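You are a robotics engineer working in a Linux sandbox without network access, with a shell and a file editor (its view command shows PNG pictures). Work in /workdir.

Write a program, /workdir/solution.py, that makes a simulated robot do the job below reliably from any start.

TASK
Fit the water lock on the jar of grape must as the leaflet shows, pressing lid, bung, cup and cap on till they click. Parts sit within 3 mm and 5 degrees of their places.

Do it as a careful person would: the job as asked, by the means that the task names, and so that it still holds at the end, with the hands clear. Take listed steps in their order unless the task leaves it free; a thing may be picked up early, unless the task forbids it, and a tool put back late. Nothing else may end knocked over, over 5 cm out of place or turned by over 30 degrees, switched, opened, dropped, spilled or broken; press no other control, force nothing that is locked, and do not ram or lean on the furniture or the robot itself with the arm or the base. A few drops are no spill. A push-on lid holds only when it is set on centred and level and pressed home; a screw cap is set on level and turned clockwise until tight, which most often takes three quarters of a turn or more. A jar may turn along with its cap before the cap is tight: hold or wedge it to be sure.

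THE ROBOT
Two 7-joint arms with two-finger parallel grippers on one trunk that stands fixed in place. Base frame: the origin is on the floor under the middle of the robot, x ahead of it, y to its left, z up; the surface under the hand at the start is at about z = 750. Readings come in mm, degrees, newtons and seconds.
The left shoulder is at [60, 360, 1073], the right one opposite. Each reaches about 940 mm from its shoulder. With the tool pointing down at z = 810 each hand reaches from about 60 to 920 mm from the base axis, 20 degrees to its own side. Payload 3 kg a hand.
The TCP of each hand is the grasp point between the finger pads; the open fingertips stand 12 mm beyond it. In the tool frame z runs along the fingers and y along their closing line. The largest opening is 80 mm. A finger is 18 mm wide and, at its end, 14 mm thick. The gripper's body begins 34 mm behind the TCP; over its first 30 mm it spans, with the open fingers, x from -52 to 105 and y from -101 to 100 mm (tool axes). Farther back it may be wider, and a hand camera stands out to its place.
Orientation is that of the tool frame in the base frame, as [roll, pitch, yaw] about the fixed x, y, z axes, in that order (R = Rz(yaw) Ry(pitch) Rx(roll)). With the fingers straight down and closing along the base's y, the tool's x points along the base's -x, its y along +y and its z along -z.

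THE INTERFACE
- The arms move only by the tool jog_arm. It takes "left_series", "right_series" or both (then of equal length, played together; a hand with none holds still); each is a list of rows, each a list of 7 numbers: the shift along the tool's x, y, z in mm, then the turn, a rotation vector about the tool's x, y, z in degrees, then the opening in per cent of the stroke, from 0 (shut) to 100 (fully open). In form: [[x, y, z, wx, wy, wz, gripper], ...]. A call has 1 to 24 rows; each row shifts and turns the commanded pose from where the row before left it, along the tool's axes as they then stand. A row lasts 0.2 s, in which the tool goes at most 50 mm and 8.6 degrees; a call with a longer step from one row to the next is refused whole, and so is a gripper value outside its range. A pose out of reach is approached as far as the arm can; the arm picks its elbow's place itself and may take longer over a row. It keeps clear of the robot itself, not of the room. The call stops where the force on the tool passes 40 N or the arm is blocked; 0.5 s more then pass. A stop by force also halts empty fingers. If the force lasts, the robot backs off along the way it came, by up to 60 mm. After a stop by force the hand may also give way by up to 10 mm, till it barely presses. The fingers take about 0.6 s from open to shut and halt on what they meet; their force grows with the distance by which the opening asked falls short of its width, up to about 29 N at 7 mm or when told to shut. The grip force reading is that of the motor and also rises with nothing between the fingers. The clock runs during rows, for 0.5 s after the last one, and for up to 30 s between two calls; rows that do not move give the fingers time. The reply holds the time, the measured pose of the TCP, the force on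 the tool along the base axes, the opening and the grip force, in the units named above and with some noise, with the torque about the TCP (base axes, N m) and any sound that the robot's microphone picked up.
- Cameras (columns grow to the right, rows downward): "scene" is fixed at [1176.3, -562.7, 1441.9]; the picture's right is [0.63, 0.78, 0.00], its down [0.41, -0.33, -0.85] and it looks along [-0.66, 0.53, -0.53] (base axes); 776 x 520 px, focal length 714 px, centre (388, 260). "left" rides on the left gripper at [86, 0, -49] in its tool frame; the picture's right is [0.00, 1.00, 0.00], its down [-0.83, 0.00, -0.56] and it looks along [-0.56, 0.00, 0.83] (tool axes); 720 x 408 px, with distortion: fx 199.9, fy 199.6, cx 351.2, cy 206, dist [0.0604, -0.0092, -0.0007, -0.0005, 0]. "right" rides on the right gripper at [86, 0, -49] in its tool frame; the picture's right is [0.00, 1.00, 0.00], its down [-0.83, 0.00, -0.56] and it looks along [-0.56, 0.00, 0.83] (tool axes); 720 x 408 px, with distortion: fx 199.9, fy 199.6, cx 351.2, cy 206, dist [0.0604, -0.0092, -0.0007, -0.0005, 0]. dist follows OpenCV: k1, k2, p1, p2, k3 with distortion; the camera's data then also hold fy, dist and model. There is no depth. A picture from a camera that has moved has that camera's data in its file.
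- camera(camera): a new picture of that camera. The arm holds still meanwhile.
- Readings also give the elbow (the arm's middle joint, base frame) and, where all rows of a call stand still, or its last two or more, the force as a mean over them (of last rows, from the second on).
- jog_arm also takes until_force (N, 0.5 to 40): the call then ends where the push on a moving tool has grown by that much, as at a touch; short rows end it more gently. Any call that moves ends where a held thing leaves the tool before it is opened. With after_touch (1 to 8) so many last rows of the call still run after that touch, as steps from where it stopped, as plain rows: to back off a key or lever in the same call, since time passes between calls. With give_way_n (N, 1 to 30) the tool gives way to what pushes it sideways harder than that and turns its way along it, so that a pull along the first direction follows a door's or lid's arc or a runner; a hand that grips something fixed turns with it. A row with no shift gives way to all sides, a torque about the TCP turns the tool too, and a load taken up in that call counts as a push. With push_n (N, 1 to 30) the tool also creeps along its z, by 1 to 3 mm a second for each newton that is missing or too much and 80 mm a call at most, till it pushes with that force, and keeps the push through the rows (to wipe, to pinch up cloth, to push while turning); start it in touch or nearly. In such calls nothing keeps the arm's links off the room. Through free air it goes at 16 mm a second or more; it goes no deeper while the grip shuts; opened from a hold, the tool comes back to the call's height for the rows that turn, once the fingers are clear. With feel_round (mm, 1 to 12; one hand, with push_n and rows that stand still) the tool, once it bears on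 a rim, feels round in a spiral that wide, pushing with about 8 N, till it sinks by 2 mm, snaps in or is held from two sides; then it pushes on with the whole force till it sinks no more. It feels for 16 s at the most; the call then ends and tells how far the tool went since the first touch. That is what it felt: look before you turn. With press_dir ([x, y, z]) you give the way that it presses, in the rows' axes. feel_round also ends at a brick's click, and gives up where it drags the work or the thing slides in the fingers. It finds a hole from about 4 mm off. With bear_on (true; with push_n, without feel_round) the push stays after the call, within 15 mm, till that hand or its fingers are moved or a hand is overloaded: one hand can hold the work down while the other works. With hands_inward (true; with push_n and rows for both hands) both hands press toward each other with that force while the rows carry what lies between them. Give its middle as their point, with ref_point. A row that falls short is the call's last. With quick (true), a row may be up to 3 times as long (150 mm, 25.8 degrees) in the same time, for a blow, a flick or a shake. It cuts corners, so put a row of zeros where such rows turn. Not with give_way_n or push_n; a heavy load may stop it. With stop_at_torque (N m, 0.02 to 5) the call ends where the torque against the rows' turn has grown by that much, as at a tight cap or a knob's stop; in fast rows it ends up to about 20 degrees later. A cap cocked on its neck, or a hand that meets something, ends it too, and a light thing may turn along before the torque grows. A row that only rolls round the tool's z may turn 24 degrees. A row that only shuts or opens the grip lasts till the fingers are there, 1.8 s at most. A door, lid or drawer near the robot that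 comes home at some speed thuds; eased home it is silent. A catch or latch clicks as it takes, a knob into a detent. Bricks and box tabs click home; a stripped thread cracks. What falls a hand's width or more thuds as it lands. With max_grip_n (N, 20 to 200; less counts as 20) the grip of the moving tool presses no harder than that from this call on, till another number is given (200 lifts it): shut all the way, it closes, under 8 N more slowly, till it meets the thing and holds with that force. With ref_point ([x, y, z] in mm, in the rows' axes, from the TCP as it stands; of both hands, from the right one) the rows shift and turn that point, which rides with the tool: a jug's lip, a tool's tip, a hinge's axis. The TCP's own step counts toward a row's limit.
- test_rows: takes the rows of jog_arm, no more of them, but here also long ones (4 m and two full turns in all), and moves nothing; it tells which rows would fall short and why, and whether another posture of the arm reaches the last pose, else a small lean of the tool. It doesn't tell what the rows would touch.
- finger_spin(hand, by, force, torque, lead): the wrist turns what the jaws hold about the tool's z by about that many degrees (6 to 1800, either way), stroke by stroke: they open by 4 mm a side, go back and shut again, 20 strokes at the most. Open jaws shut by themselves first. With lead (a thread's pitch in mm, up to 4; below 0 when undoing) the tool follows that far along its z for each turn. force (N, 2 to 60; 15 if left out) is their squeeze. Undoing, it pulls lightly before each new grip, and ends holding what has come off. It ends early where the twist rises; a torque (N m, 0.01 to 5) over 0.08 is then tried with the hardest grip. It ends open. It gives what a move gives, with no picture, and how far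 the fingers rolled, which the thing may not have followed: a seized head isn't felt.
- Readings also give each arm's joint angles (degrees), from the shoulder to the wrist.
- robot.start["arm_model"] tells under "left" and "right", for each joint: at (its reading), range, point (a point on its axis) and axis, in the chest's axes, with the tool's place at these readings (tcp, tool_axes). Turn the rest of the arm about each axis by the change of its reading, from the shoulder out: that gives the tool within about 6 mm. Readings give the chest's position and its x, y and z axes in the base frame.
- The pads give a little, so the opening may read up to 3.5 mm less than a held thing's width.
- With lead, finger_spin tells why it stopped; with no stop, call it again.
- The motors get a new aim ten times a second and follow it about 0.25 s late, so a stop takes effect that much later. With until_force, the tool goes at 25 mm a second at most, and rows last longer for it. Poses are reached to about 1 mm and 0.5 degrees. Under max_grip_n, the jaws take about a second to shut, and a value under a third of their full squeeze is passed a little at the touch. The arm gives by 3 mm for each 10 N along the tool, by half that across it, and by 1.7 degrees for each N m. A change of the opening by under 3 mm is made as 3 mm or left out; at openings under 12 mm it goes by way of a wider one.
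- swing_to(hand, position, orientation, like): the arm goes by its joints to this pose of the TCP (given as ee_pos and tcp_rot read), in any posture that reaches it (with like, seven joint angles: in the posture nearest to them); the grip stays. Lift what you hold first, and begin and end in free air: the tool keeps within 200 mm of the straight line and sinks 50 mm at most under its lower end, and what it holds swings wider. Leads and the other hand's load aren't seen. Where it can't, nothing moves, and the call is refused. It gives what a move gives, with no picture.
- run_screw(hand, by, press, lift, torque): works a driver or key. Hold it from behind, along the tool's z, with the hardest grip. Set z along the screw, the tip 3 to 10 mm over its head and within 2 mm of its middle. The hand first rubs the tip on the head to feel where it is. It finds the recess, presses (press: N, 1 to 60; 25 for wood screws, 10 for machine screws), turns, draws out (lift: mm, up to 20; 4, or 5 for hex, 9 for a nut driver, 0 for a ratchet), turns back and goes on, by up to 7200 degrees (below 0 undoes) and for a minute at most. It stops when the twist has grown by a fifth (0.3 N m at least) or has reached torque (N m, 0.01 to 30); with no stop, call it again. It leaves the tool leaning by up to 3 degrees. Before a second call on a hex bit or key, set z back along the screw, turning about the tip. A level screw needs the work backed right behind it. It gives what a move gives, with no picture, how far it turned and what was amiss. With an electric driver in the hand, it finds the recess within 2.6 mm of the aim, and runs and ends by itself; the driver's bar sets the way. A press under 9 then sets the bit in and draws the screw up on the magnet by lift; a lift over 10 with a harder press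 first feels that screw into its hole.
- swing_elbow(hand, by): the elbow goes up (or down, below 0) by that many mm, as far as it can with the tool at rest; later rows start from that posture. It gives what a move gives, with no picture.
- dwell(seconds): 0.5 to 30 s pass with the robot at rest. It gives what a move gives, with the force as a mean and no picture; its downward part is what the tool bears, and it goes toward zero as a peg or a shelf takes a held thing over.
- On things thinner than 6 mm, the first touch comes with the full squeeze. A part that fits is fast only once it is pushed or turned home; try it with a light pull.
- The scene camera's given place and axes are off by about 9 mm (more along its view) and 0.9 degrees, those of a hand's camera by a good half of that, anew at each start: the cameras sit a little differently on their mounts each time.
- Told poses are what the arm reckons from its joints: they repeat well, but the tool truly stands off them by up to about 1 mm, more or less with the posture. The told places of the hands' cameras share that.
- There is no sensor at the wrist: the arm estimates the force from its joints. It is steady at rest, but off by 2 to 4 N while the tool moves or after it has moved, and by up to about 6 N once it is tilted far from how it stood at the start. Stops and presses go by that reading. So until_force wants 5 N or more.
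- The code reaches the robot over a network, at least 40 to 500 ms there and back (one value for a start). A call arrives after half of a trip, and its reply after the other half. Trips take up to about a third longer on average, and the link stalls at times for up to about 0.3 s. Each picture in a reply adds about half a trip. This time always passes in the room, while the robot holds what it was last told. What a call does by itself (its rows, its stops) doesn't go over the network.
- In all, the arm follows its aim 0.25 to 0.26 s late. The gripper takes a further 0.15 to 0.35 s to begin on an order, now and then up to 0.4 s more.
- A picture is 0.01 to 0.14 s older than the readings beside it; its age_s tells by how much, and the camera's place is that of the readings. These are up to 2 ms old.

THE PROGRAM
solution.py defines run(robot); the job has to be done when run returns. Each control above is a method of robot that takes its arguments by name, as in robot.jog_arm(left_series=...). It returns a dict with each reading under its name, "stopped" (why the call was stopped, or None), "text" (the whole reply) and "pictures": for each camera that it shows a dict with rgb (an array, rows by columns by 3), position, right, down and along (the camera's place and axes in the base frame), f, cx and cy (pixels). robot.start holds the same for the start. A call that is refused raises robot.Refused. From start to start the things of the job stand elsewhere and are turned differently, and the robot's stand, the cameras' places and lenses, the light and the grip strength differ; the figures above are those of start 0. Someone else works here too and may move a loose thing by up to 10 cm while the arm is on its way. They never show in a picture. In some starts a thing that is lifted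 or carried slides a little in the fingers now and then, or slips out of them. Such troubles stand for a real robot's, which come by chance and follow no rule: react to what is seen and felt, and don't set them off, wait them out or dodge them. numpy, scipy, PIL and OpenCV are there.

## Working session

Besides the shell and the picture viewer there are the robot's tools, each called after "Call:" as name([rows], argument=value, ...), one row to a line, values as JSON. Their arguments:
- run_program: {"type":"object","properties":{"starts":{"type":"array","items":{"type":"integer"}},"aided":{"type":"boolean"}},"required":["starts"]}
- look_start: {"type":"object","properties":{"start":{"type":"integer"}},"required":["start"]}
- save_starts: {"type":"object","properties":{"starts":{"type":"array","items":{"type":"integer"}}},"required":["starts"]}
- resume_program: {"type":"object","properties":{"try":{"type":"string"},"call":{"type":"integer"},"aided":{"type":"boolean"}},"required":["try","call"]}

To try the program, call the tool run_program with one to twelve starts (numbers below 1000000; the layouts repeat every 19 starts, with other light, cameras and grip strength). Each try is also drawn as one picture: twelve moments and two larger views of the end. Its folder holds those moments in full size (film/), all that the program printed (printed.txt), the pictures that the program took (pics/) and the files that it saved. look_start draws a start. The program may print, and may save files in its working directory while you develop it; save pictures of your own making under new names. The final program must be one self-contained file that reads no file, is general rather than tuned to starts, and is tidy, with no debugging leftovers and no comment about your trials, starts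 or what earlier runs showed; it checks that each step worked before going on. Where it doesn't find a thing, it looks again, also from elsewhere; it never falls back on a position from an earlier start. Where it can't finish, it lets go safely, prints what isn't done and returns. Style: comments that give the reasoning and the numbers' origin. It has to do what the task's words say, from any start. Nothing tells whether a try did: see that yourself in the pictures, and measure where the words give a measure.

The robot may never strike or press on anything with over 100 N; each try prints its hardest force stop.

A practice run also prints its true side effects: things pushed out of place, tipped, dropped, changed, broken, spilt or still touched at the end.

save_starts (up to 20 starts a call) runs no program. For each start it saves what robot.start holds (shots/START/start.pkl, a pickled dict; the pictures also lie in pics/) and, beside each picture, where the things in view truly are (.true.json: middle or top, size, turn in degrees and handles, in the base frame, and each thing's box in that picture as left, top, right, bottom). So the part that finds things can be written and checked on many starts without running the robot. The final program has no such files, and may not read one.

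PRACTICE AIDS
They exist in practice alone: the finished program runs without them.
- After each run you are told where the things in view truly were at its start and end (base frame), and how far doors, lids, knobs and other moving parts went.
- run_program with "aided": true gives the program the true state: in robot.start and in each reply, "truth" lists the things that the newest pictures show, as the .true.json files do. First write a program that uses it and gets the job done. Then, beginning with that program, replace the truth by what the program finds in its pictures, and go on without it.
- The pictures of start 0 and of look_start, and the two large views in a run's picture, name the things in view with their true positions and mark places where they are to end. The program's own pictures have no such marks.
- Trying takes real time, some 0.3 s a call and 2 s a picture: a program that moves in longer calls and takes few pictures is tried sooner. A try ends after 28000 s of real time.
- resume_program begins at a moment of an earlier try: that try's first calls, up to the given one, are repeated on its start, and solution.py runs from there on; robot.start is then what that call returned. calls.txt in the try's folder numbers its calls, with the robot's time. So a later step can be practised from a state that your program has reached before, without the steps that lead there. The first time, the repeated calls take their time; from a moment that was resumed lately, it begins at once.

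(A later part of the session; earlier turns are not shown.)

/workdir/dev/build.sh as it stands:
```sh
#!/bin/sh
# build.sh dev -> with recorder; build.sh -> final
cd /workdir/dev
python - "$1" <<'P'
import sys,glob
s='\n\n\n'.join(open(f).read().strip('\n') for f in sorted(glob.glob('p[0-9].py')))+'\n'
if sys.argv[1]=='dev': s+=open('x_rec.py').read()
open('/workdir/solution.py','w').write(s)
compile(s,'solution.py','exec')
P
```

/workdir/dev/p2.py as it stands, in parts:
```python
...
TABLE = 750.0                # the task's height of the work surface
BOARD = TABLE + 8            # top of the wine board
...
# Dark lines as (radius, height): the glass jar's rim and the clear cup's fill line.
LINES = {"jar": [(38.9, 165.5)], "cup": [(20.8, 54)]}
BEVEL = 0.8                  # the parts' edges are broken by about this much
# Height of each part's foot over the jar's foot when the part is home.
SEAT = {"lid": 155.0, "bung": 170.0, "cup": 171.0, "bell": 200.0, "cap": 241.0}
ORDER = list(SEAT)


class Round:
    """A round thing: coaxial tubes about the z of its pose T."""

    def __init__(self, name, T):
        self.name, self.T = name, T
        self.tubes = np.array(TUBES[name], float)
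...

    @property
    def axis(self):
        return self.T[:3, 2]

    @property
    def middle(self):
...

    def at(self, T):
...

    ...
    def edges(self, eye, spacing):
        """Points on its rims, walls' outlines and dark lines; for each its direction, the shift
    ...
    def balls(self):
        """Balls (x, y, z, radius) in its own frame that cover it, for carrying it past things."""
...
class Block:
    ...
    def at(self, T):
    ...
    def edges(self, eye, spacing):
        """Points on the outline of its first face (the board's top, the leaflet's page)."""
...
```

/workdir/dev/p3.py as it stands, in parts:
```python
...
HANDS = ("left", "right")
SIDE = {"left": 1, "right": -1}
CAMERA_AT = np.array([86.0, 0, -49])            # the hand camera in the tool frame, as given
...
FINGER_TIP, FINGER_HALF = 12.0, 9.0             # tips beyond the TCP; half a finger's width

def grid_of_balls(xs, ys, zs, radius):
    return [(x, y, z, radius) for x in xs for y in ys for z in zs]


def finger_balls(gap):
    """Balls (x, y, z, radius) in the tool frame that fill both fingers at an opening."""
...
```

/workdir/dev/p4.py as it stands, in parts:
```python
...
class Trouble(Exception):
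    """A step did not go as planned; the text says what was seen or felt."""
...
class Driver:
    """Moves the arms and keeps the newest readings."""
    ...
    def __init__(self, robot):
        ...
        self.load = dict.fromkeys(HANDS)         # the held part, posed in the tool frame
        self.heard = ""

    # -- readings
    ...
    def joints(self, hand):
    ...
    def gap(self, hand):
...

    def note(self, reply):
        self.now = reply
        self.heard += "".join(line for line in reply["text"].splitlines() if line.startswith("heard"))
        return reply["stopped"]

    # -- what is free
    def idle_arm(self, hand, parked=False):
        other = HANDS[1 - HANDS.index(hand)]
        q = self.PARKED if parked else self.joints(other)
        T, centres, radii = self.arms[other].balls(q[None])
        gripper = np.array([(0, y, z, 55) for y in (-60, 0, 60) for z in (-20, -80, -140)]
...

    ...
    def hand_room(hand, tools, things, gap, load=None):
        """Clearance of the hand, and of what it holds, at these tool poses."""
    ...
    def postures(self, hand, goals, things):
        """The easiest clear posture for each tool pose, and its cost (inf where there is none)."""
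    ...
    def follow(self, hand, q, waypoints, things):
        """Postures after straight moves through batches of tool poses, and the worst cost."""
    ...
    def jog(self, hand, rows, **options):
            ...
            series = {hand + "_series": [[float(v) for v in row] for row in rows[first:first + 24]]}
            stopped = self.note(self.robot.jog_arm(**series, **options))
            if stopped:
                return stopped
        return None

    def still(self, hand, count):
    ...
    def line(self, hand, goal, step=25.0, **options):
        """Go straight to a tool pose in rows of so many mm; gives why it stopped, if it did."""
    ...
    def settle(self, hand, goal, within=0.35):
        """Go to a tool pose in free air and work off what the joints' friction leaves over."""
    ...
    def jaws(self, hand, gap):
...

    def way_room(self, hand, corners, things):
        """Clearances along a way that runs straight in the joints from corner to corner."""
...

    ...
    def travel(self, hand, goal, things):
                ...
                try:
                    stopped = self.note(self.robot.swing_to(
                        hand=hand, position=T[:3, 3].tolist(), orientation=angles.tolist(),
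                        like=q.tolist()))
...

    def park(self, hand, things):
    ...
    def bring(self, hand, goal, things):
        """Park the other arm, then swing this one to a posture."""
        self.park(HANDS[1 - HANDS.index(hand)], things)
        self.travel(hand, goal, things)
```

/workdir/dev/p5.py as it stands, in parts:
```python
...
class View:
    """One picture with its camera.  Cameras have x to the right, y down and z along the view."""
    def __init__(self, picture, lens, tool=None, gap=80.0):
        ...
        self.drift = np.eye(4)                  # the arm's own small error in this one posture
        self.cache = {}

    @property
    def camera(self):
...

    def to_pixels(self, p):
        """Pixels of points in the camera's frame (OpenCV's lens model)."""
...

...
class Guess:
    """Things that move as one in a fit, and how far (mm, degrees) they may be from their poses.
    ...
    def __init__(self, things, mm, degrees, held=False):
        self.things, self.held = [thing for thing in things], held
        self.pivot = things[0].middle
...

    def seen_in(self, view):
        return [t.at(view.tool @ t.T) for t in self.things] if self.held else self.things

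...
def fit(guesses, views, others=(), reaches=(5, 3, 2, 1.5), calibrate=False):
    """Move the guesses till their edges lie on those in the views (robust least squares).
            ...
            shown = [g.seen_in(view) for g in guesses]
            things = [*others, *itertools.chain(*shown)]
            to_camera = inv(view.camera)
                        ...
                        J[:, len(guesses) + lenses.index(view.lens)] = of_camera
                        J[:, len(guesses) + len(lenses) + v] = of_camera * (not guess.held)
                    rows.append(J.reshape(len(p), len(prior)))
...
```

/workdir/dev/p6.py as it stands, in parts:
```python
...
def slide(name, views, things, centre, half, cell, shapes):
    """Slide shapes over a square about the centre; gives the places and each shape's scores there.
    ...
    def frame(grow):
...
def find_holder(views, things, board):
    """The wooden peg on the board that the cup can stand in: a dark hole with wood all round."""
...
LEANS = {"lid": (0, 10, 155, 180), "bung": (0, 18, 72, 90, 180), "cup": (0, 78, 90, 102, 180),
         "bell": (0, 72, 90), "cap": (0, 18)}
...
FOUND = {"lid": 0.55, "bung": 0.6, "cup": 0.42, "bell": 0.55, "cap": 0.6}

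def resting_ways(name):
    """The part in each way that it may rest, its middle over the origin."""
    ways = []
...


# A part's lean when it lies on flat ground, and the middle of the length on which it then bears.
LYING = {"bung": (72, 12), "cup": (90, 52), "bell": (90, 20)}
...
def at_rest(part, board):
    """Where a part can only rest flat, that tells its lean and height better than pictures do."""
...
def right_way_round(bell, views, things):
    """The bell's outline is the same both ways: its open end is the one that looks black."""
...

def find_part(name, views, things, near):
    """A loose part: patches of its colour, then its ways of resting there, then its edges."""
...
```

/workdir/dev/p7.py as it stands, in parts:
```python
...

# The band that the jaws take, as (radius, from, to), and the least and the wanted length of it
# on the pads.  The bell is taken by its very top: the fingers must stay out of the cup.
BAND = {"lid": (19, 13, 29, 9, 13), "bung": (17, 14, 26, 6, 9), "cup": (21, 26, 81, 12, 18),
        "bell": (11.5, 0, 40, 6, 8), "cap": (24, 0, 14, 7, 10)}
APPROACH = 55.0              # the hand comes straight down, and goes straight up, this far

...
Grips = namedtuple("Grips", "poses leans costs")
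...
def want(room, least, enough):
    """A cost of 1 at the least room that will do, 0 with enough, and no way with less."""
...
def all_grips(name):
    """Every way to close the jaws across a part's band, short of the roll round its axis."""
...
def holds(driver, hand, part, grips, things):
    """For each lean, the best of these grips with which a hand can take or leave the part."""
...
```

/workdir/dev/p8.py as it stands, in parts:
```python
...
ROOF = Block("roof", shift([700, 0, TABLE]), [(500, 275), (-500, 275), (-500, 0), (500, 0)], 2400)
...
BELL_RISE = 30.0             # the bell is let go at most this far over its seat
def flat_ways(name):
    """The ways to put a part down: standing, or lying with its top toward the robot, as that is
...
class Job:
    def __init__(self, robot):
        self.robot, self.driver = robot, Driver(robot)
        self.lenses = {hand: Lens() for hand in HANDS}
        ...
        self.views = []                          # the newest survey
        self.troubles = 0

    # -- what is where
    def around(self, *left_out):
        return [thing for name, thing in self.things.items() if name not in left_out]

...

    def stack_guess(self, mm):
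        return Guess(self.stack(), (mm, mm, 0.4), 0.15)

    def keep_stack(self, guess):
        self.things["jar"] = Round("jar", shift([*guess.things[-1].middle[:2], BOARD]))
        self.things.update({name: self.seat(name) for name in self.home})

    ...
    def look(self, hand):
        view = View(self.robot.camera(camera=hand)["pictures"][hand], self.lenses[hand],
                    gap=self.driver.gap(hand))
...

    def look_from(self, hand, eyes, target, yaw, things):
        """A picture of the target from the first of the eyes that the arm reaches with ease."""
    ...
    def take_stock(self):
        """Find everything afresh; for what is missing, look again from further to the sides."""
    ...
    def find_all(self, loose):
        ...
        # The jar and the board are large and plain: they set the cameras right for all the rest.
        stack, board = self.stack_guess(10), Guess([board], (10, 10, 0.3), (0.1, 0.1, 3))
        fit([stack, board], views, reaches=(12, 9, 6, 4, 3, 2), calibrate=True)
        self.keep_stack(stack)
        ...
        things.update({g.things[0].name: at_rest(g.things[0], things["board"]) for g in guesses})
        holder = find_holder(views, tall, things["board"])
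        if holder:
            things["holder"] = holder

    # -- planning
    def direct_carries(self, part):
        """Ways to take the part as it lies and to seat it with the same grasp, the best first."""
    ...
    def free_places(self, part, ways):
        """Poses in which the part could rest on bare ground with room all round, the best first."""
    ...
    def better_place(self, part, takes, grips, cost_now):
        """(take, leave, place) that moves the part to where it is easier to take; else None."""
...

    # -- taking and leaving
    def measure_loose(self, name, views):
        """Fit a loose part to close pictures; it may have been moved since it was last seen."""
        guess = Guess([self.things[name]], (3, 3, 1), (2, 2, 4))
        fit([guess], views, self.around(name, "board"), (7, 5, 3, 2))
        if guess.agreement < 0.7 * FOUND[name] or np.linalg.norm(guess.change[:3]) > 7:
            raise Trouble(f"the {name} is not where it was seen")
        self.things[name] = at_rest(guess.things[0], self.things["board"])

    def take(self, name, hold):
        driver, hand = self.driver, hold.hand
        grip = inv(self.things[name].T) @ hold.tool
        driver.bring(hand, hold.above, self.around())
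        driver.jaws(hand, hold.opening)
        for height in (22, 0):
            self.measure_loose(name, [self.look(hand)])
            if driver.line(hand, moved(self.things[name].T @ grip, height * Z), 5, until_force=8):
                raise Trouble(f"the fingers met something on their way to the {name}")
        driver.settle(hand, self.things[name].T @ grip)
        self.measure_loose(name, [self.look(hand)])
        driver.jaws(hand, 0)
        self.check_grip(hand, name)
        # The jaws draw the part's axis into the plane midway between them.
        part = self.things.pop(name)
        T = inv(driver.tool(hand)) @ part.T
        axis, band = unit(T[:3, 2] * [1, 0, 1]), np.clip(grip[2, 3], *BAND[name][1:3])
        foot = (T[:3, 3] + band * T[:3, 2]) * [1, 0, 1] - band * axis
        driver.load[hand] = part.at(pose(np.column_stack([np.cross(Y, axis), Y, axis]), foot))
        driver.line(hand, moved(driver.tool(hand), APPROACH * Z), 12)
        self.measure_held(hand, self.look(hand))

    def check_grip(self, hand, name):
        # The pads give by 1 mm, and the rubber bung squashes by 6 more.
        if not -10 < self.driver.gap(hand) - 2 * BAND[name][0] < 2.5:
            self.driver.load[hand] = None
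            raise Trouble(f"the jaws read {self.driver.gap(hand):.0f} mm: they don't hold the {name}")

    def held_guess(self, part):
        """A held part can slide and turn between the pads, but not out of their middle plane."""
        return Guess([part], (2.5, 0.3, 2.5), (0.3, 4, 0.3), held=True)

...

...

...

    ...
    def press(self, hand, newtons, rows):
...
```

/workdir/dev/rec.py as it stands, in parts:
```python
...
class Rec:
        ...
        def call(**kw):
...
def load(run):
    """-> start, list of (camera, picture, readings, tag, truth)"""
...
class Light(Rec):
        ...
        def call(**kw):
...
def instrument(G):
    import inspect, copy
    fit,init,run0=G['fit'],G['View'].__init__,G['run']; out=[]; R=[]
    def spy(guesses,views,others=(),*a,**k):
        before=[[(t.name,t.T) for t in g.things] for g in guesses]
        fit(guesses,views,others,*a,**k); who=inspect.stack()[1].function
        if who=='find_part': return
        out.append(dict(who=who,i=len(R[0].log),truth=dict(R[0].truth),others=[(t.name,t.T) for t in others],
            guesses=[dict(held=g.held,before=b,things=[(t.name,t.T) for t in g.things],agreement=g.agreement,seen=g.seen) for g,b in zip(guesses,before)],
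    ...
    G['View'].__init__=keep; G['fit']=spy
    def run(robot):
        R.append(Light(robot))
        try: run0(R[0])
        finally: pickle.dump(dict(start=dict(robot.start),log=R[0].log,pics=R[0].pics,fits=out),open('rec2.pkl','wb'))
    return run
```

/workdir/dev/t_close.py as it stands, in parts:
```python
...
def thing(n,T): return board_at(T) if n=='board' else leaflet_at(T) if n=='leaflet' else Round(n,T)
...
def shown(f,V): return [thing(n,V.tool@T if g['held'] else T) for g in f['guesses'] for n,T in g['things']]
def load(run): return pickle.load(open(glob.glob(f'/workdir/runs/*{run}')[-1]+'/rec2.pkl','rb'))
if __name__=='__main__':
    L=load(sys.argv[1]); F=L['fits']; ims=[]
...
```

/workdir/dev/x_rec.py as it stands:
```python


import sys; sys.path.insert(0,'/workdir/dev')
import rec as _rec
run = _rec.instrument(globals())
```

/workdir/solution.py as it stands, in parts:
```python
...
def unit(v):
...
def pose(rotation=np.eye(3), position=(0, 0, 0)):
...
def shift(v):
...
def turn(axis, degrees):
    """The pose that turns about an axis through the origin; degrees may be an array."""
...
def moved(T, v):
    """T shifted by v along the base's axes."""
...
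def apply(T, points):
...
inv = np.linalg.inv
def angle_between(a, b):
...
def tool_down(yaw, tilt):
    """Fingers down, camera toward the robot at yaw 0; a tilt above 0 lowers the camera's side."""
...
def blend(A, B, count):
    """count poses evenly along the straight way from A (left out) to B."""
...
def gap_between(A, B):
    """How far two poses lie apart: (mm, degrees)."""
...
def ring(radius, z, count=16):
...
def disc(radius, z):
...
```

View /workdir/dev/v.png

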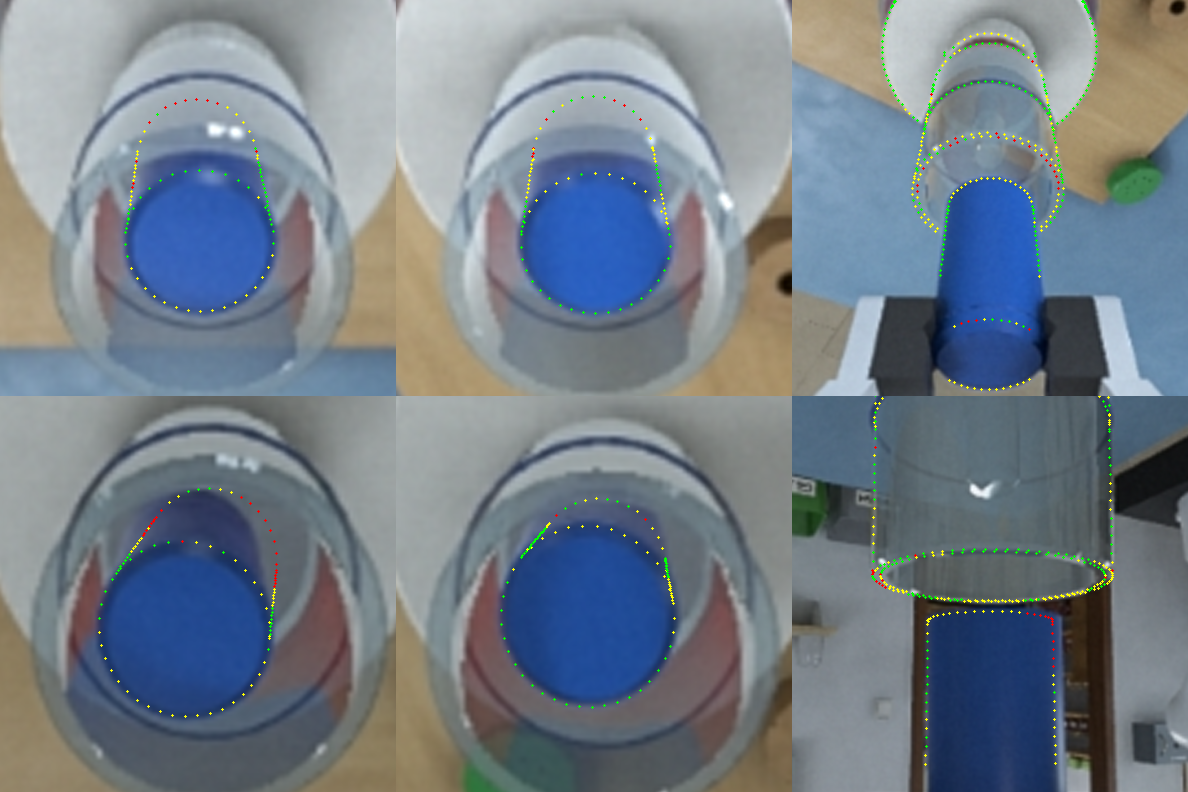

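```bash
cd /workdir/dev; python - <<'P'
import re
# ---- p2: BAND moves here
s7=open('p7.py').read()
a=s7.index('# The band that the jaws take'); b=s7.index('APPROACH = 55')
band=s7[a:b]; open('p7.py','w').write(s7[:a]+s7[b:])
s=open('p2.py').read()
s=s.replace('"bell": 200.0','"bell": 201.0').replace("ORDER = list(SEAT)\n","ORDER = list(SEAT)\n"+band)
open('p2.py','w').write(s)
# ---- p4
s=open('p4.py').read()
s=s.replace('''        self.heard = ""
''','''        self.clicks = 0
''')
s=s.replace('''    def note(self, reply):
        self.now = reply
        self.heard += "".join(line for line in reply["text"].splitlines() if line.startswith("heard"))
        return reply["stopped"]
''','''    def call(self, control, **arguments):
        """Use one of the robot's controls, and keep its readings and what it heard."""
        try:
            reply = getattr(self.robot, control)(**arguments)
        except self.robot.Refused as refusal:
            raise Trouble(f"{control} was refused: {refusal}") from None
        if "left_ee_pos" in reply:
            self.now = reply
        # A part snaps as it goes home and pops if it comes out again.
        heard = "".join(line for line in reply["text"].splitlines() if line.startswith("heard"))
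        self.clicks += heard.count("snap") - heard.count("pop")
        return reply
''')
s=s.replace('''stopped = self.note(self.robot.jog_arm(**series, **options))''','''stopped = self.call("jog_arm", **series, **options)["stopped"]''')
a=s.index('                try:\n                    stopped = self.note(self.robot.swing_to'); b=s.index('                if stopped:\n                    raise Trouble(f"a swing')
s=s[:a]+'''                stopped = self.call("swing_to", hand=hand, position=T[:3, 3].tolist(),
                                    orientation=angles.tolist(), like=q.tolist())["stopped"]
'''+s[b:]
s=s.replace('''    def way_room(''','''    def press(self, hand, newtons, rows, **options):
        """Push straight down with a force while so many rows pass."""
        down = (-Z @ self.tool(hand)[:3, :3]).tolist()
        self.jog(hand, self.still(hand, rows), push_n=newtons, press_dir=down, **options)

    def way_room(''')
open('p4.py','w').write(s)
# ---- p5
s=open('p5.py').read()
s=s.replace('''        self.cache = {}
''','''        self.load = []                          # what the hand holds, once that is measured
        self.cache = {}
''')
s=s.replace('''    def to_pixels(self, p):''','''    def holding(self, part):
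        """A held part in the base frame.  A soft one is squashed between the pads as far as the
        opening tells; the pads' own give is some 1.7 mm of that."""
        squash = min(1, (self.gap + 1.7) / (2 * BAND[part.name][0]))
        return part.at(self.tool @ np.diag([1, squash, 1, 1]) @ part.T)

    def to_pixels(self, p):''')
s=s.replace("return [t.at(view.tool @ t.T) for t in self.things] if self.held else self.things","return [view.holding(thing) for thing in self.things] if self.held else self.things")
s=s.replace("things = [*others, *itertools.chain(*shown)]","things = [*others, *view.load, *itertools.chain(*shown)]")
s=s.replace("self.things, self.held = [thing for thing in things], held","self.things, self.held = list(things), held")
s=s.replace('''                        J[:, len(guesses) + len(lenses) + v] = of_camera * (not guess.held)''','''                        J[:, len(guesses) + len(lenses) + v] = of_camera''')
s+='''

def track(things, views, others, degrees):
    """Fit things at rest to the newest of some close pictures, then to all of them, which tells
    the depth.  If the things have moved, the older pictures are struck off.  Gives both guesses."""
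    newest = Guess(things, (3, 3, 2), degrees)
    fit([newest], views[-1:], others, (8, 5, 3, 2))
    if np.linalg.norm(newest.change[:3]) > 3:
        del views[:-1]
    every = Guess(newest.things, (3, 3, 2), degrees)
    fit([every], views, others, (3, 2, 1.5))
    return newest, every
'''
open('p5.py','w').write(s)
# ---- p6
s=open('p6.py').read()
a=s.index('def resting_ways'); b=s.index("# A part's lean when it lies")
s=s[:a]+'''def resting_ways(name, leans, grounds):
    """The part in each way that it may rest, its middle over the origin."""
    ways = []
    for lean in leans:
        for yaw in np.linspace(0, 360, 1 + int(30 * np.sin(np.radians(lean))), endpoint=False):
            part = Round(name, turn(Z, yaw) @ turn(Y, lean))
            for ground in grounds:
                ways.append(part.at(moved(part.T, [*-part.middle[:2], ground - part.lowest()])))
    return ways


'''+s[b:]
a=s.index('def find_part')
s=s[:a]+'''def find_near(ways, views, things, centre, half):
    """The part in one of these ways of resting near a place, by its colour and then its edges."""
    name, size = ways[0].name, np.hypot(ways[0].radius, ways[0].height / 2)
    # Points spread evenly through the part: the best pose is the one that fills most of the patch.
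    body = np.vstack([ring(0.8 * r, h, 1 + int(r * r / 20)) for _, r, h0, h1 in ways[0].tubes
                      for h in np.arange(h0 + 1.5, h1, 3)])
    spots, scores = slide(name, views, things, centre, half, 2.0,
                          [(apply(way.T, body), ring(size + 12, way.middle[2])) for way in ways])
    guesses = []
    for k in np.argsort(-scores.max(1)):
        way = ways[k].at(moved(ways[k].T, spots[scores[k].argmax()]))
        # The best few that differ in their lean or point well apart.
        if len(guesses) < 8 and not any(abs(way.axis[2] - g.things[0].axis[2]) < 1e-6 and
                                        angle_between(way.axis, g.things[0].axis) < 60
                                        for g in guesses):
            guesses.append(Guess([way], (5, 5, 3), 8))
    for guess in guesses:
        fit([guess], views, things, (4, 3, 2, 1.5))
    grounds = [way.lowest() for way in ways]
    resting = [g for g in guesses if min(grounds) - 4 < g.things[0].lowest() < max(grounds) + 5]
    best = max(resting, key=lambda guess: guess.agreement * (guess.seen > 25), default=None)
    if best is None or best.agreement < FOUND[name] or best.seen <= 25:
        return None
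    return right_way_round(best.things[0], views, things) if name == "bell" else best.things[0]


def find_part(name, views, things, near):
    """A loose part on the table or the board: the three best patches of its colour are tried."""
    ways = resting_ways(name, LEANS[name], (TABLE, (TABLE + BOARD) / 2, BOARD))
    size = np.hypot(ways[0].radius, ways[0].height / 2)
    places, (score,) = slide(name, views, things, near, 440, 4.0, [
        (disc(0.8 * ways[0].radius, BOARD + 12), ring(size + 12, BOARD + 12))])
    for _ in range(3):
        patch = places[score.argmax()]
        if score.max() < 0.1:
            break
        score[np.linalg.norm(places - patch, axis=1) < 40] = 0
        part = find_near(ways, views, things, patch, 26)
        if part:
            return part
    return None


def find_perched(name, views, stack):
    """A part that has come to rest on the stack: anywhere from its seat to the top, or on the lid."""
    top = max(thing.T[2, 3] + thing.height for thing in stack)
    grounds = list(np.linspace(BOARD + SEAT[name], top, 5)) + [BOARD + SEAT["lid"] + 13]
    return find_near(resting_ways(name, (0, 15, 35, 72, 90), grounds), views, stack, stack[0].middle, 44)
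'''
open('p6.py','w').write(s)

# ---- p8
s=open('p8.py').read()
s=s.replace('''        self.troubles = 0
''','''        self.taken = None                        # the held part as it was taken, in the tool frame
        self.hand = HANDS[0]                     # the hand that worked last
        self.setbacks = self.touches = 0         # troubles with, and finishing touches to, this part
''')
s=s.replace('''    def stack_guess(self, mm):
        return Guess(self.stack(), (mm, mm, 0.4), 0.15)

    def keep_stack(self, guess):
        self.things["jar"] = Round("jar", shift([*guess.things[-1].middle[:2], BOARD]))
''','''    def entry(self, name):
        """How far over its seat the part is when its foot is level with the stack's top."""
        return max(thing.T[2, 3] + thing.height for thing in self.stack()) - self.seat(name).T[2, 3]

    def keep_stack(self, guess):
        self.things["jar"] = Round("jar", shift([*guess.things[-1].middle[:2], guess.things[0].T[2, 3]]))
''')
s=s.replace('''View(self.robot.camera(camera=hand)["pictures"][hand], self.lenses[hand],''','''View(self.driver.call("camera", camera=hand)["pictures"][hand], self.lenses[hand],''')
s=s.replace("self.robot, self.driver = robot, Driver(robot)","self.driver = Driver(robot)")
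s=s.replace('''        stack, board = self.stack_guess(10), Guess([board], (10, 10, 0.3), (0.1, 0.1, 3))
''','''        stack, board = Guess(self.stack(), (10, 10, 0.4), 0.15), Guess([board], (10, 10, 0.3), (0.1, 0.1, 3))
''')
s=s.replace('''        holder = find_holder(views, tall, things["board"])
        if holder:
            things["holder"] = holder
''','''        found = [find_holder(views, tall, things["board"])]
        if self.next in loose and self.next not in things:
            found.append(find_perched(self.next, views, self.stack()))
        things.update({thing.name: thing for thing in found if thing})
''')
s=s.replace('''    def around(self''','''    @property
    def next(self):
        return ORDER[len(self.home)]

    def around(self''')
a=s.index('    # -- taking and leaving')
s=s[:a]+open('/dev/stdin').read() if False else s[:a]
s+='''    # -- taking and leaving
    def measure_loose(self, name, hand, views):
        """Fit a loose part to one more close picture; it may have been moved since the last."""
        views.append(self.look(hand))
        newest, every = track([self.things[name]], views, self.around(name, "board"), (2, 2, 4))
        if newest.agreement < 0.7 * FOUND[name] or np.linalg.norm(newest.change[:3]) > 7:
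            raise Trouble(f"the {name} is not where it was seen")
        self.things[name] = at_rest(every.things[0], self.things["board"])
        return every.things[0].middle

    def take(self, name, hold):
        driver, hand, views = self.driver, hold.hand, []
        grip = inv(self.things[name].T) @ hold.tool
        self.hand = hand
        driver.bring(hand, hold.above, self.around())
        driver.jaws(hand, hold.opening)
        for height in (22, 0):
            self.measure_loose(name, hand, views)
            if driver.line(hand, moved(self.things[name].T @ grip, height * Z), 5, until_force=8):
                raise Trouble(f"the fingers met something on their way to the {name}")
        driver.settle(hand, self.things[name].T @ grip)
        middle = self.measure_loose(name, hand, views)
        driver.jaws(hand, 0)
        self.check_grip(hand, name)
        # The part is put where this camera saw it, so that the camera's own error drops out when
        # it aims.  The jaws draw its axis into the plane midway between them.
        part = self.things.pop(name)
        T = inv(driver.tool(hand)) @ moved(part.T, middle - part.middle)
        axis, band = unit(T[:3, 2] * [1, 0, 1]), np.clip(grip[2, 3], *BAND[name][1:3])
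        foot = (T[:3, 3] + band * T[:3, 2]) * [1, 0, 1] - band * axis
        self.taken = part.at(pose(np.column_stack([np.cross(Y, axis), Y, axis]), foot))
        driver.load[hand] = self.taken
        self.lift(hand)
        self.measure_held(hand)

    def lift(self, hand):
        """Go straight up.  A part that sticks is let go, as the jar would come up with it."""
        driver = self.driver
        up = moved(driver.tool(hand), APPROACH * Z)
        # The jar weighs about 13 N.
        if driver.line(hand, up, 5, until_force=10) and driver.load[hand]:
            name = driver.load[hand].name
            self.let_go(hand)
            raise Trouble(f"the {name} did not come up with the hand")

    def check_grip(self, hand, name):
        # The pads give by 1 mm, and the soft parts squash by up to 8 more.
        if not -11 < self.driver.gap(hand) - 2 * BAND[name][0] < 2.5:
            self.driver.load[hand] = None
            raise Trouble(f"the jaws read {self.driver.gap(hand):.0f} mm: they don't hold the {name}")

    def measure_held(self, hand):
        """Take a picture and fit the held part to it; gives the picture.

        One picture tells the depth poorly, so the part is kept close to how it was taken, unless
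        it fits clearly better elsewhere: then it has slid or turned between the pads."""
        driver, name = self.driver, self.taken.name
        driver.jaws(hand, 0)
        self.check_grip(hand, name)
        view = self.look(hand)
        guess = Guess([self.taken], 0.4, (0.3, 0.6, 0.3), held=True)
        fit([guess], [view], reaches=(3, 2, 1.5))

        def merit(other):
            mm, degrees = gap_between(other.things[0].T, self.taken.T)
            return other.agreement - 0.01 * min(mm + degrees, 12)

        if guess.agreement < 0.8:
            slid = [Guess([self.taken.at(shift([x, 0, z]) @ turn(Y, pitch) @ self.taken.T)],
                          (2.5, 0.4, 2.5), (0.3, 4, 0.3), held=True)
                    for x in (-5, 0, 5) for z in (-6, 0, 6, 12) for pitch in (-20, -10, 0, 10, 20)]
            for other in slid:
                fit([other], [view], reaches=(6, 4, 3, 2, 1.5))
            best = max(slid, key=merit)
            if merit(best) > guess.agreement + 0.12:
                guess, self.taken = best, best.things[0]
        if guess.agreement < 0.5 * FOUND[name]:
            raise Trouble(f"the {name} is not seen as it should be in the hand")
        driver.load[hand] = guess.things[0]
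        view.load = guess.seen_in(view)
        return view

    def leaves(self, hand, goal):
        """How the hand can bring the part to the goal as it now holds it: one hold, or none."""
        grip = Grips(inv(self.driver.load[hand].T)[None], np.zeros(1), np.zeros(1))
        # The last 3 mm are left to the touch.
        return holds(self.driver, hand, goal.at(moved(goal.T, 3 * Z)), grip, self.around())

    def tool_for(self, hand, goal, like):
        """The tool pose that puts the held part at the goal, rolled as near to a pose as can be."""
        tools = goal.T @ turn(Z, np.arange(0, 360, 0.5)) @ inv(self.driver.load[hand].T)
        return tools[np.sum(tools[:, :3, :3] * like[:3, :3], (1, 2)).argmax()]

    def let_go(self, hand):
        driver = self.driver
        part, driver.load[hand] = driver.load[hand], None
        self.things[part.name] = part.at(driver.tool(hand) @ part.T)
        driver.jaws(hand, 2 * BAND[part.name][0] + 9)
        driver.line(hand, moved(driver.tool(hand), APPROACH * Z), 12)

    def put_down(self, place, hold):
        driver, hand = self.driver, hold.hand
        driver.bring(hand, hold.above, self.around())
        self.measure_held(hand)
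        tool = self.tool_for(hand, place, hold.tool)
        if not driver.line(hand, moved(tool, 10 * Z), 12, until_force=8):
            driver.line(hand, moved(tool, -1 * Z), 1.5, until_force=5)
        self.let_go(hand)

    def set_aside(self, hand):
        """Put what the hand holds on a free place."""
        part = self.driver.load[hand]
        for place in self.free_places(part.at(self.driver.tool(hand) @ part.T), flat_ways(part.name)):
            for hold in self.leaves(hand, place):
                return self.put_down(place, hold)
        raise Trouble(f"there is no place to put the {part.name} down")

    def fetch(self, name):
        """Take the part so that it can be seated, or else move it to where that can be done."""
        part = self.things[name]
        ways = self.direct_carries(part)
        cost = ways[0][0] if ways else np.inf
        if cost > 4.5:
            grips = all_grips(name)
            takes = [hold for hand in HANDS for hold in holds(self.driver, hand, part, grips, self.around(name))]
            move = takes and self.better_place(part, takes, grips, cost)
            if move:
                print(f"Moving the {name} to where it is easier to take.")
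                self.take(name, move[0])
                self.put_down(move[2], move[1])
                return self.take_stock()
        if not ways:
            raise Trouble(f"no hand can take the {name} where it lies")
        # After two setbacks with the best grasp, the next best are tried.
        ways = [way for way in ways if way[0] < cost + 2]
        self.take(name, ways[self.setbacks // 2 % len(ways)][1])

    # -- fitting
    def reaches(self, hand, tool):
        """Whether the hand can go straight to a pose nearby, clear of everything."""
        driver = self.driver
        way = blend(driver.tool(hand), tool, 4)
        return (np.isfinite(driver.follow(hand, driver.joints(hand)[None], way[:, None], self.around())[1][0])
                and driver.hand_room(hand, way, self.around(), driver.gap(hand), driver.load[hand]).min() > 6)

    def aim(self, name, hold):
        """Measure the held part and the stack in the same pictures, so that the camera's own
        error drops out; ends just over the stack, and gives the tool pose for the part at home."""
        driver, hand, views = self.driver, hold.hand, []
        driver.bring(hand, hold.above, self.around())
        above, entry = driver.tool(hand), self.entry(name)

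        def look_at(tool):
            driver.settle(hand, tool, 1.0)
            views.append(self.measure_held(hand))
            newest, every = track(self.stack(), views, [], 0.15)
            if newest.seen > 25 and newest.agreement < 0.35:
                raise Trouble("the jar is not where it was seen")
            self.keep_stack(every)

        # The first picture is taken from further over the jar, where the part hides less of it.
        toward = -unit(above[:3, :3] @ CAMERA_AT * [1, 1, 0])
        look_at(next((T for T in (moved(above, by * toward) for by in (45, 25))
                      if self.reaches(hand, T)), above))
        for rise in (25, 7):
            look_at(self.tool_for(hand, self.seat(name, entry + rise), hold.tool))
        tool = self.tool_for(hand, self.seat(name), hold.tool)
        driver.settle(hand, moved(tool, (entry + 3) * Z))
        return tool

    def press_till_click(self, hand):
        """The parts click at 16 to 24 N; the push is raised only as far as needed."""
        for newtons in (16, 24, 30):
            if self.driver.clicks < 1:
                self.driver.press(hand, newtons, 8)

    def press_home(self, name, hold):
        driver, hand = self.driver, hold.hand
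        tool = self.aim(name, hold)

        def height():
            return (driver.tool(hand) - tool)[2, 3]

        driver.clicks = 0
        if not driver.line(hand, moved(tool, -3 * Z), 2, until_force=6) and not driver.clicks:
            raise Trouble(f"the {name} met nothing on its way down")
        # A part that has gone in is first felt on its catch, some 3 mm over its seat.
        if height() > 6:
            driver.press(hand, 16, 6, feel_round=4)
            if height() > self.entry(name) - 3.5 and driver.clicks < 1:
                raise Trouble(f"the {name} stayed on the rim")
        self.press_till_click(hand)
        self.let_go(hand)

    def drop_in(self, name, hold):
        """The cup is too narrow for the fingers beside the bell, so they let go just over its rim."""
        driver, hand = self.driver, hold.hand
        tool = self.aim(name, hold)
        fingers = finger_balls(driver.gap(hand))
        lowest = (apply(tool, fingers[:, :3])[:, 2] - fingers[:, 3]).min()
        rim = self.seat("cup").T[2, 3] + self.seat("cup").height
        tool = moved(tool, max(0, rim + 2 - lowest) * Z)
        if driver.line(hand, tool, 3, until_force=5):
            raise Trouble("the bell met something on its way into the cup")
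        driver.settle(hand, tool, 0.25)
        self.let_go(hand)
        self.things[name] = self.seat(name)

    def fit_held(self, hand):
        name = self.driver.load[hand].name
        leaves = self.leaves(hand, self.seat(name, BELL_RISE * (name == "bell")))
        if not leaves or self.setbacks % 3 == 2:
            self.set_aside(hand)
            raise Trouble(f"the {name} was put down to be taken afresh")
        (self.drop_in if name == "bell" else self.press_home)(name, leaves[0])

    # -- checking and finishing
    def offset(self, part):
        """How far a part is from its seat: aside (mm), up (mm), and its tilt (degrees)."""
        off = part.middle - self.seat(part.name).middle
        return np.linalg.norm(off[:2]), off[2], angle_between(part.axis, Z)

    def inspect(self, name):
        """Measure a part on the stack in two close pictures from different sides."""
        hand, part, views = self.hand, self.things[name], []
        top = part.middle + part.height / 2 * Z
        # The bell shows only through the cup's mouth, so it is looked at from steeper above.
        eyes = ((45, 122), (60, 160)) if name == "bell" else ((80, 110), (110, 150))
        for hand, yaw in ((hand, 0), (hand, -70), (other(hand), 0), (other(hand), -70)):
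            yaw *= SIDE[hand]
            if len(views) < 2:
                views += self.look_from(hand, [top + turn(Z, yaw)[:3, :3] @ [-back, 0, up]
                                               for back, up in eyes], top, yaw, self.around())
        if not views:
            raise Trouble(f"no hand can look at the {name}")
        stack = Guess(self.stack(), (3, 3, 2), 0.15)
        # Of the bell only the top is seen; if that is at its height, the bell stands upright.
        guess = Guess([part], 3, 0.5 if name == "bell" else 3)
        fit([stack, guess], views, reaches=(8, 6, 4, 3, 2, 1.5))
        if guess.agreement < 0.7 * FOUND[name]:
            raise Trouble(f"the {name} is not seen where it was left")
        self.keep_stack(stack)
        self.things[name] = guess.things[0]

    def touch_top(self, part, gap, yaws, aside=np.zeros(3)):
        """Set the fingertips on a part's top, fingers down; gives the hand."""
        driver, things = self.driver, self.around()
        tools = moved(tool_down(yaws, 0), part.middle + aside + (part.height / 2 + FINGER_TIP) * Z)
        options = []
        for hand in HANDS:
            q, cost = driver.postures(hand, tools, things)
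            above, worst = driver.follow(hand, q, [moved(tools, APPROACH * Z)], things)
            # The hand that looked at the part shares its camera's error, so it is preferred.
            cost = np.maximum(cost, worst) + 3 * (hand != self.hand)
            options.append((cost.min(), hand, above[cost.argmin()], tools[cost.argmin()]))
        cost, hand, above, tool = min(options, key=lambda option: option[0])
        if not np.isfinite(cost):
            raise Trouble(f"no hand reaches the {part.name}'s top")
        driver.bring(hand, above, things)
        driver.jaws(hand, gap)
        driver.settle(hand, moved(tool, 18 * Z))
        if not driver.line(hand, moved(tool, -5 * Z), 2, until_force=5):
            raise Trouble(f"the fingers did not meet the {part.name}")
        if driver.tool(hand)[2, 3] - tool[2, 3] > 6:
            raise Trouble(f"the fingers met something over the {part.name}")
        return hand

    def press_from_above(self, part):
        """Let go, a part is free to centre itself; the fingertips span its top's rim."""
        hand = self.touch_top(part, 2 * BAND[part.name][0] - 20, np.arange(-180, 180, 20))
        self.press_till_click(hand)
        self.lift(hand)
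        if self.driver.clicks > 0:
            self.things[part.name] = self.seat(part.name)

    def nudge(self, bell):
        """Drag the bell to the middle by its top.  The shut fingers just fit into the cup, with
        the most room along the tool's x, so that is laid along the way."""
        driver, seat = self.driver, self.seat("bell")
        off = (bell.middle - seat.middle) * [1, 1, 0]
        yaw = np.degrees(np.arctan2(off[1], off[0]))
        hand = self.touch_top(bell, 0, yaw + np.array([0, 180]), -off / 2)
        driver.line(hand, moved(driver.tool(hand), -off), 0.7)
        self.lift(hand)
        self.things["bell"] = bell.at(moved(bell.T, -off / 2))

    def finish(self, name):
        """Look at a part that is on the stack: it is home, or gets a touch, or is taken again."""
        self.inspect(name)
        part = self.things[name]
        aside, rise, tilt = self.offset(part)
        if name == "bell":
            # A millimetre is kept for the error in measuring, as long as nudges are left.
            home = abs(rise) < 3 and aside < (2 if self.touches < 3 else 3)
            mend = self.nudge if abs(rise) < 3 else None
        else:
            # A part that has clicked is centred; the lid hides the jar's rim that it is compared with.
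            home = self.driver.clicks > 0 and aside < (8 if name == "lid" else 3) and abs(rise) < 3 and tilt < 5
            mend = self.press_from_above if aside < 4 and tilt < 12 else None
        if home:
            if name == "lid":
                self.things["jar"] = Round("jar", moved(self.things["jar"].T, (
                    part.middle - self.seat(name).middle) * [1, 1, 0]))
            self.home.append(name)
            self.things[name] = self.seat(name)
            self.setbacks = self.touches = self.driver.clicks = 0
            print(f"The {name} is fitted.")
        elif mend and self.touches < 3:
            self.touches += 1
            mend(part)
        else:
            self.touches = 0
            self.fetch(name)

    # -- the whole
    def step(self):
        driver, name = self.driver, self.next
        busy = [hand for hand in HANDS if driver.load[hand]]
        if busy:
            self.fit_held(busy[0])
        elif name not in self.things:
            self.take_stock()
        elif self.offset(self.things[name])[0] < 12:
            self.finish(name)
        else:
            self.fetch(name)

    def back_off(self):
        """After a trouble: let go of what was not properly taken, and draw a low hand straight up."""
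        driver = self.driver
        for hand in HANDS:
            if driver.load[hand] and driver.gap(hand) < 2 * BAND[driver.load[hand].name][0] - 11:
                driver.load[hand] = None
            if driver.tool(hand)[2, 3] < 1060:
                if driver.load[hand] is None and driver.asked[hand] == 0 and driver.gap(hand) > 5:
                    driver.jaws(hand, driver.gap(hand) + 16)
                self.lift(hand)

    def run(self):
        lost, troubles = False, 0
        for _ in range(60):
            if len(self.home) == len(ORDER) or troubles > 10:
                break
            try:
                if lost:
                    self.back_off()
                    self.take_stock()
                lost = False
                self.step()
            except Trouble as trouble:
                print(f"Trouble: {trouble}.")
                lost, troubles, self.setbacks = True, troubles + 1, self.setbacks + 1
        self.wind_up(lost)

    def wind_up(self, lost):
        """Leave nothing in the hands and the hands clear, and say what is not done."""
        driver = self.driver
        for hand in HANDS:
            try:
                if lost:
                    self.back_off()
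                if driver.load[hand] and "board" in self.things:
                    self.set_aside(hand)
                driver.park(hand, self.around() if "board" in self.things else [ROOF])
            except Trouble as trouble:
                print(f"Trouble: {trouble}.")
            lost = False
        left = ORDER[len(self.home):]
        print("Not done: " + ", ".join(left) + " not fitted." if left else "The water lock is fitted.")


def run(robot):
    Job(robot).run()
'''
open('p8.py','w').write(s)
s=open('p3.py').read()
s=s.replace('''def grid_of_balls''','''def other(hand):
    return HANDS[1 - HANDS.index(hand)]


def grid_of_balls''',1)
open('p3.py','w').write(s)
s=open('p4.py').read()
s=s.replace('''        other = HANDS[1 - HANDS.index(hand)]
        q = self.PARKED if parked else self.joints(other)
        T, centres, radii = self.arms[other].balls(q[None])''','''        q = self.PARKED if parked else self.joints(other(hand))
        T, centres, radii = self.arms[other(hand)].balls(q[None])''').replace("self.park(HANDS[1 - HANDS.index(hand)], things)","self.park(other(hand), things)")
open('p4.py','w').write(s)
s=open('p8.py').read()
s=s.replace("def merit(other):","def merit(rival):").replace("gap_between(other.things[0].T","gap_between(rival.things[0].T").replace("return other.agreement","return rival.agreement").replace("for other in slid:\n                fit([other]","for rival in slid:\n                fit([rival]")
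open('p8.py','w').write(s)
# recorder: skip the many trial fits, log notable events to a file
s=open('rec.py').read()
s=s.replace("        if who=='find_part': return\n","        if who=='track': who=inspect.stack()[2].function+'/'+str(len(a and a[0]))\n        if who=='find_near' or (who=='measure_held' and len(k['reaches'])>3): return\n")
s=s.replace("who=inspect.stack()[1].function","who=sys._getframe(1).f_code.co_name").replace("inspect.stack()[2].function","sys._getframe(2).f_code.co_name").replace("import inspect, copy","import sys")
s=s.replace("    def run(robot):\n","""    J=G['Job']; ev=[]
    def wrap(m):
        f=getattr(J,m)
        def g(self,*a,**k):
            e=dict(m=m,i0=len(R[0].log),args=[x if isinstance(x,(str,int,float)) else (x.hand,round(float(x.cost),1),int(x.lean)) if hasattr(x,'lean') else None for x in a]); ev.append(e)
            try: r=f(self,*a,**k); e['ret']=r if isinstance(r,np.ndarray) else None; return r
            except G['Trouble'] as t: e['trouble']=str(t); raise
            finally: e.update(i1=len(R[0].log),truth=dict(R[0].truth),things={n:t.T for n,t in self.things.items()},load={h:(l.name,l.T,self.driver.tool(h),self.taken.T) for h,l in self.driver.load.items() if l},clicks=self.driver.clicks)
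        setattr(J,m,g)
    for m in ('take_stock','take','measure_held','aim','press_home','drop_in','inspect','nudge','press_from_above','put_down','back_off'): wrap(m)
    def run(robot):
""").replace("fits=out)","fits=out,events=ev)")
open('rec.py','w').write(s)
P
./build.sh dev; python -m pyflakes ../solution.py 2>/dev/null | head; time python t_find.py | tail -22
```

```text
27 j0 [ 0. -5.] jar [0.1 0.1 1.5] 0.93 0.90 leaf [-1.  0.  2.] 0.86 hold [-60. 126.] [0.3 0.1 0.2 0.1 3.2]
     lid[1 0 1] 1/0 bung[0 0 0] 3/0 cup[0 0 1] 91/90 bell[1 0 0] 1/0 cap[0 0 0] 3/0
28 j0 [ 5. -5.] jar [ 0.  -0.2  1.6] 0.90 0.86 leaf [931. 271. 888.] 0.70 hold [  60. -126.] [0.3 0.1 0.2 0.1 3.3]
     lid[-1  0  1] 0/0 bung[ 0 -1  0] 4/0 cup[1 0 1] 91/90 bell[0 0 0] 1/0 cap[ 1 -1  1] 14/16
29 j0 [ 0. -5.] jar [-0.8 -0.1  1.3] 0.94 0.92 leaf [-3.  0.  1.] 0.83 hold [-60. 126.] [0.3 0.1 0.2 0.1 3.2]
     lid[-1 -1  1] 0/0 bung[-1 -1  0] 2/0 cup[-1  1  1] 78/78 bell[0 0 0] 91/90 cap[0 0 0] 0/0
30 j0 [ 0. -5.] jar [-0.8  0.   1.4] 0.86 0.88 leaf [1029.  222.  881.] 0.82 hold [  60. -126.] [0.3 0.1 0.2 0.1 3.2]
     lid[-1  0  1] 0/0 bung[-1  0  0] 1/0 cup[-1 -1  1] 90/90 bell[-1  0  0] 1/0 cap[-1  0  0] 0/0
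31 j0 [ 0. 10.] jar [ 0.3 -0.1  1.4] 0.93 0.86 leaf [-2.  1.  0.] 0.76 hold [-60. 126.] [0.3 0.1 0.2 0.1 3.3]
     lid[0 0 1] 0/0 bung[ 0 -1  0] 1/0 cup[0 1 1] 90/90 bell[ 0 -1  0] 1/0 cap[ 1 -1  0] 1/0
32 j0 [  0. -10.] jar [-0.6  0.5  1. ] 0.86 0.89 leaf [921. 225. 885.] 0.75 hold [  60. -126.] [0.3 0.1 0.2 0.1 3.1]
     lid[-1  1  1] 1/0 bung[-1  1  1] 72/72 cup[0 0 0] 91/90 bell[-1  1  0] 0/0 cap[0 0 0] 2/0
33 j0 [ 0. 10.] jar [-0.9  0.3  1.2] 0.94 0.89 leaf [-5.  1.  2.] 0.90 hold [-58. 126.] [0.3 0.1 0.2 0.1 3. ]
     lid[-3  1  0] 9/9 bung[-2  0  0] 1/0 cup[1 2 1] 89/89 bell[1 0 0] 0/0 cap[-1 -1  0] 2/0
34 j0 [0. 0.] jar [-0.8 -0.5  1.2] 0.92 0.92 leaf [-3. -1.  2.] 0.82 hold [-60. 124.] [0.3 0.1 0.2 0.1 3. ]
     lid[ 0 -1  1] 1/0 bung[-1 -1  0] 1/0 cup[-2  1  0] 90/90 bell[-1  0  0] 0/0 cap[-1  0  0] 1/0
35 j0 [0. 0.] jar [-0.9  0.5  1.3] 0.93 0.90 leaf [-2.  1.  2.] 0.88 hold [-60. 126.] [0.3 0.1 0.2 0.1 3. ]
     lid[-1  1  1] 1/0 bung[-1  0  0] 2/0 cup[0 1 1] 80/79 bell[-1  0  2] 91/90 cap[0 1 0] 16/18
36 j0 [-5. 15.] jar [-0.3 -0.7  1.4] 0.90 0.89 leaf [944. 197. 881.] 0.81 hold [  60. -124.] [0.3 0.1 0.2 0.1 3. ]
     lid[-1 -1  1] 0/0 bung[-1 -2  1] 72/72 cup[ 1 -1  1] 90/90 bell[ 0 -1  0] 1/0 cap[ 0 -2  0] 13/14
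37 j0 [ 5. -5.] jar [-0.6 -0.6  1.4] 0.90 0.87 leaf [929. 253. 882.] 0.84 hold [  62. -124.] [0.3 0.1 0.1 0.1 2.9]
     lid[-2  0  1] 0/0 bung[-3 -2  1] 1/0 cup[1 1 1] 90/90 bell[ 1 -1  0] 1/0 cap[-2 -2  1] 0/0
real	1m16.345s
user	2m0.712s
sys	0m2.290s
```

```bash
cd /workdir/dev; sed -i 's/(38.9, 165.5)/(38.9, 166)/' p2.py; ./build.sh dev; cat > t_run.py <<'P'
from t_close import *
def summary(run,verbose):
    L=pickle.load(open(run+'/rec2.pkl','rb')); log=L['log']; out=[]; tr=L['events'][-1]['truth']
    for e in L['events']:
        m=e['m']; T=e['truth']; s=None
        heard=' '.join(l[7:] for _,_,_,d in log[e['i0']:e['i1']] for l in d['text'].splitlines() if l.startswith('heard'))
        if m=='take': s=f"\n   {e['args'][0]} {e['args'][1][0][0]} c{e['args'][1][1]} l{e['args'][1][2]}"
        elif m=='aim' and 'trouble' not in e:
            (h,(n,Tl,tool,taken)),=e['load'].items(); p=Round(n,tool@Tl); j=e['things']['jar'][:3,3]
            top=T[(['jar']+ORDER)[ORDER.index(n)] if n!='cap' else 'cup']['centre']
            s=f"aim(stack{(j-top)[:2].round(1)})"
        elif m=='press_home':
            a=[x for x in L['events'] if x['m']=='aim' and x['i0']==e['i0']][0]
            if a.get('ret') is not None:
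                h=e['args'][1][0]; s=''
                for n,kw,_,d in log[a['i1']:e['i1']]:
                    if 'until_force' in kw or 'push_n' in kw: s+=f"{'F' if 'feel_round' in kw else ''}{kw.get('push_n','t')}{(d[h+'_ee_pos']-a['ret'][:3,3]).round(0).astype(int)}".replace('  ',' ').replace('[ ','[')
                s+=' '+heard
        elif m=='inspect' and 'trouble' not in e:
            n=e['args'][0]; p=Round(n,e['things'][n]); j=e['things']['jar'][:3,3]
            s=f"insp{(p.T[:3,3]-j-SEAT[n]*Z).round(1)}t{angle_between(p.axis,Z):.0f}"+(f" true{np.subtract(T[n]['centre'],T['cup']['centre'])[:2]}" if n=='bell' else '')
        elif m in('nudge','press_from_above','put_down','take_stock','back_off'): s=f"{m} {heard}".strip()
        if m=='measure_held' and e['load']:
            (h,(n,Tl,tool,taken)),=e['load'].items(); p=Round(n,tool@Tl); err=(p.middle-T[n]['centre'])@tool[:3,:3]
            dt=angle_between(p.axis,Z)-T[n]['tilt']
            if verbose or abs(err).max()>2.5 or abs(dt)>2.5: s=f"held{err.round(1)}t{dt:.0f}"
            if out and 'prev' in dir() and prev[0]==n and prev[2]>lasttake and not np.allclose(prev[1],taken): s=(s or '')+f" SLID{np.round(gap_between(prev[1],taken),1)}"
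            prev=(n,taken,e['i0'])
        if m=='take': lasttake=e['i0']
        if 'trouble' in e and not any(e['trouble'] in o for o in out[-2:]): s=(s or '')+f" !!{e['trouble']}"
        if s: out.append(s)
    j=np.array(tr['jar']['centre']); want={'lid':928,'bung':941,'cup':969,'bell':979,'cap':1006}
    errs={n:(np.linalg.norm(np.subtract(tr[n]['centre'],[*j[:2],want[n]])),tr[n]['tilt']) for n in ORDER}
    ok=all(a<=3 and b<=5 for a,b in errs.values())
    print(run.split('/')[-1],'layout',int(run.split('start')[-1])%19,'OK' if ok else 'FAIL',[round(float(a),1) for a,b in errs.values()],*out)
if __name__=='__main__':
    for run in sorted(glob.glob(f'/workdir/runs/{sys.argv[1]}*')): summary(run,len(sys.argv)>2)
P
```

```text
(no output)
```

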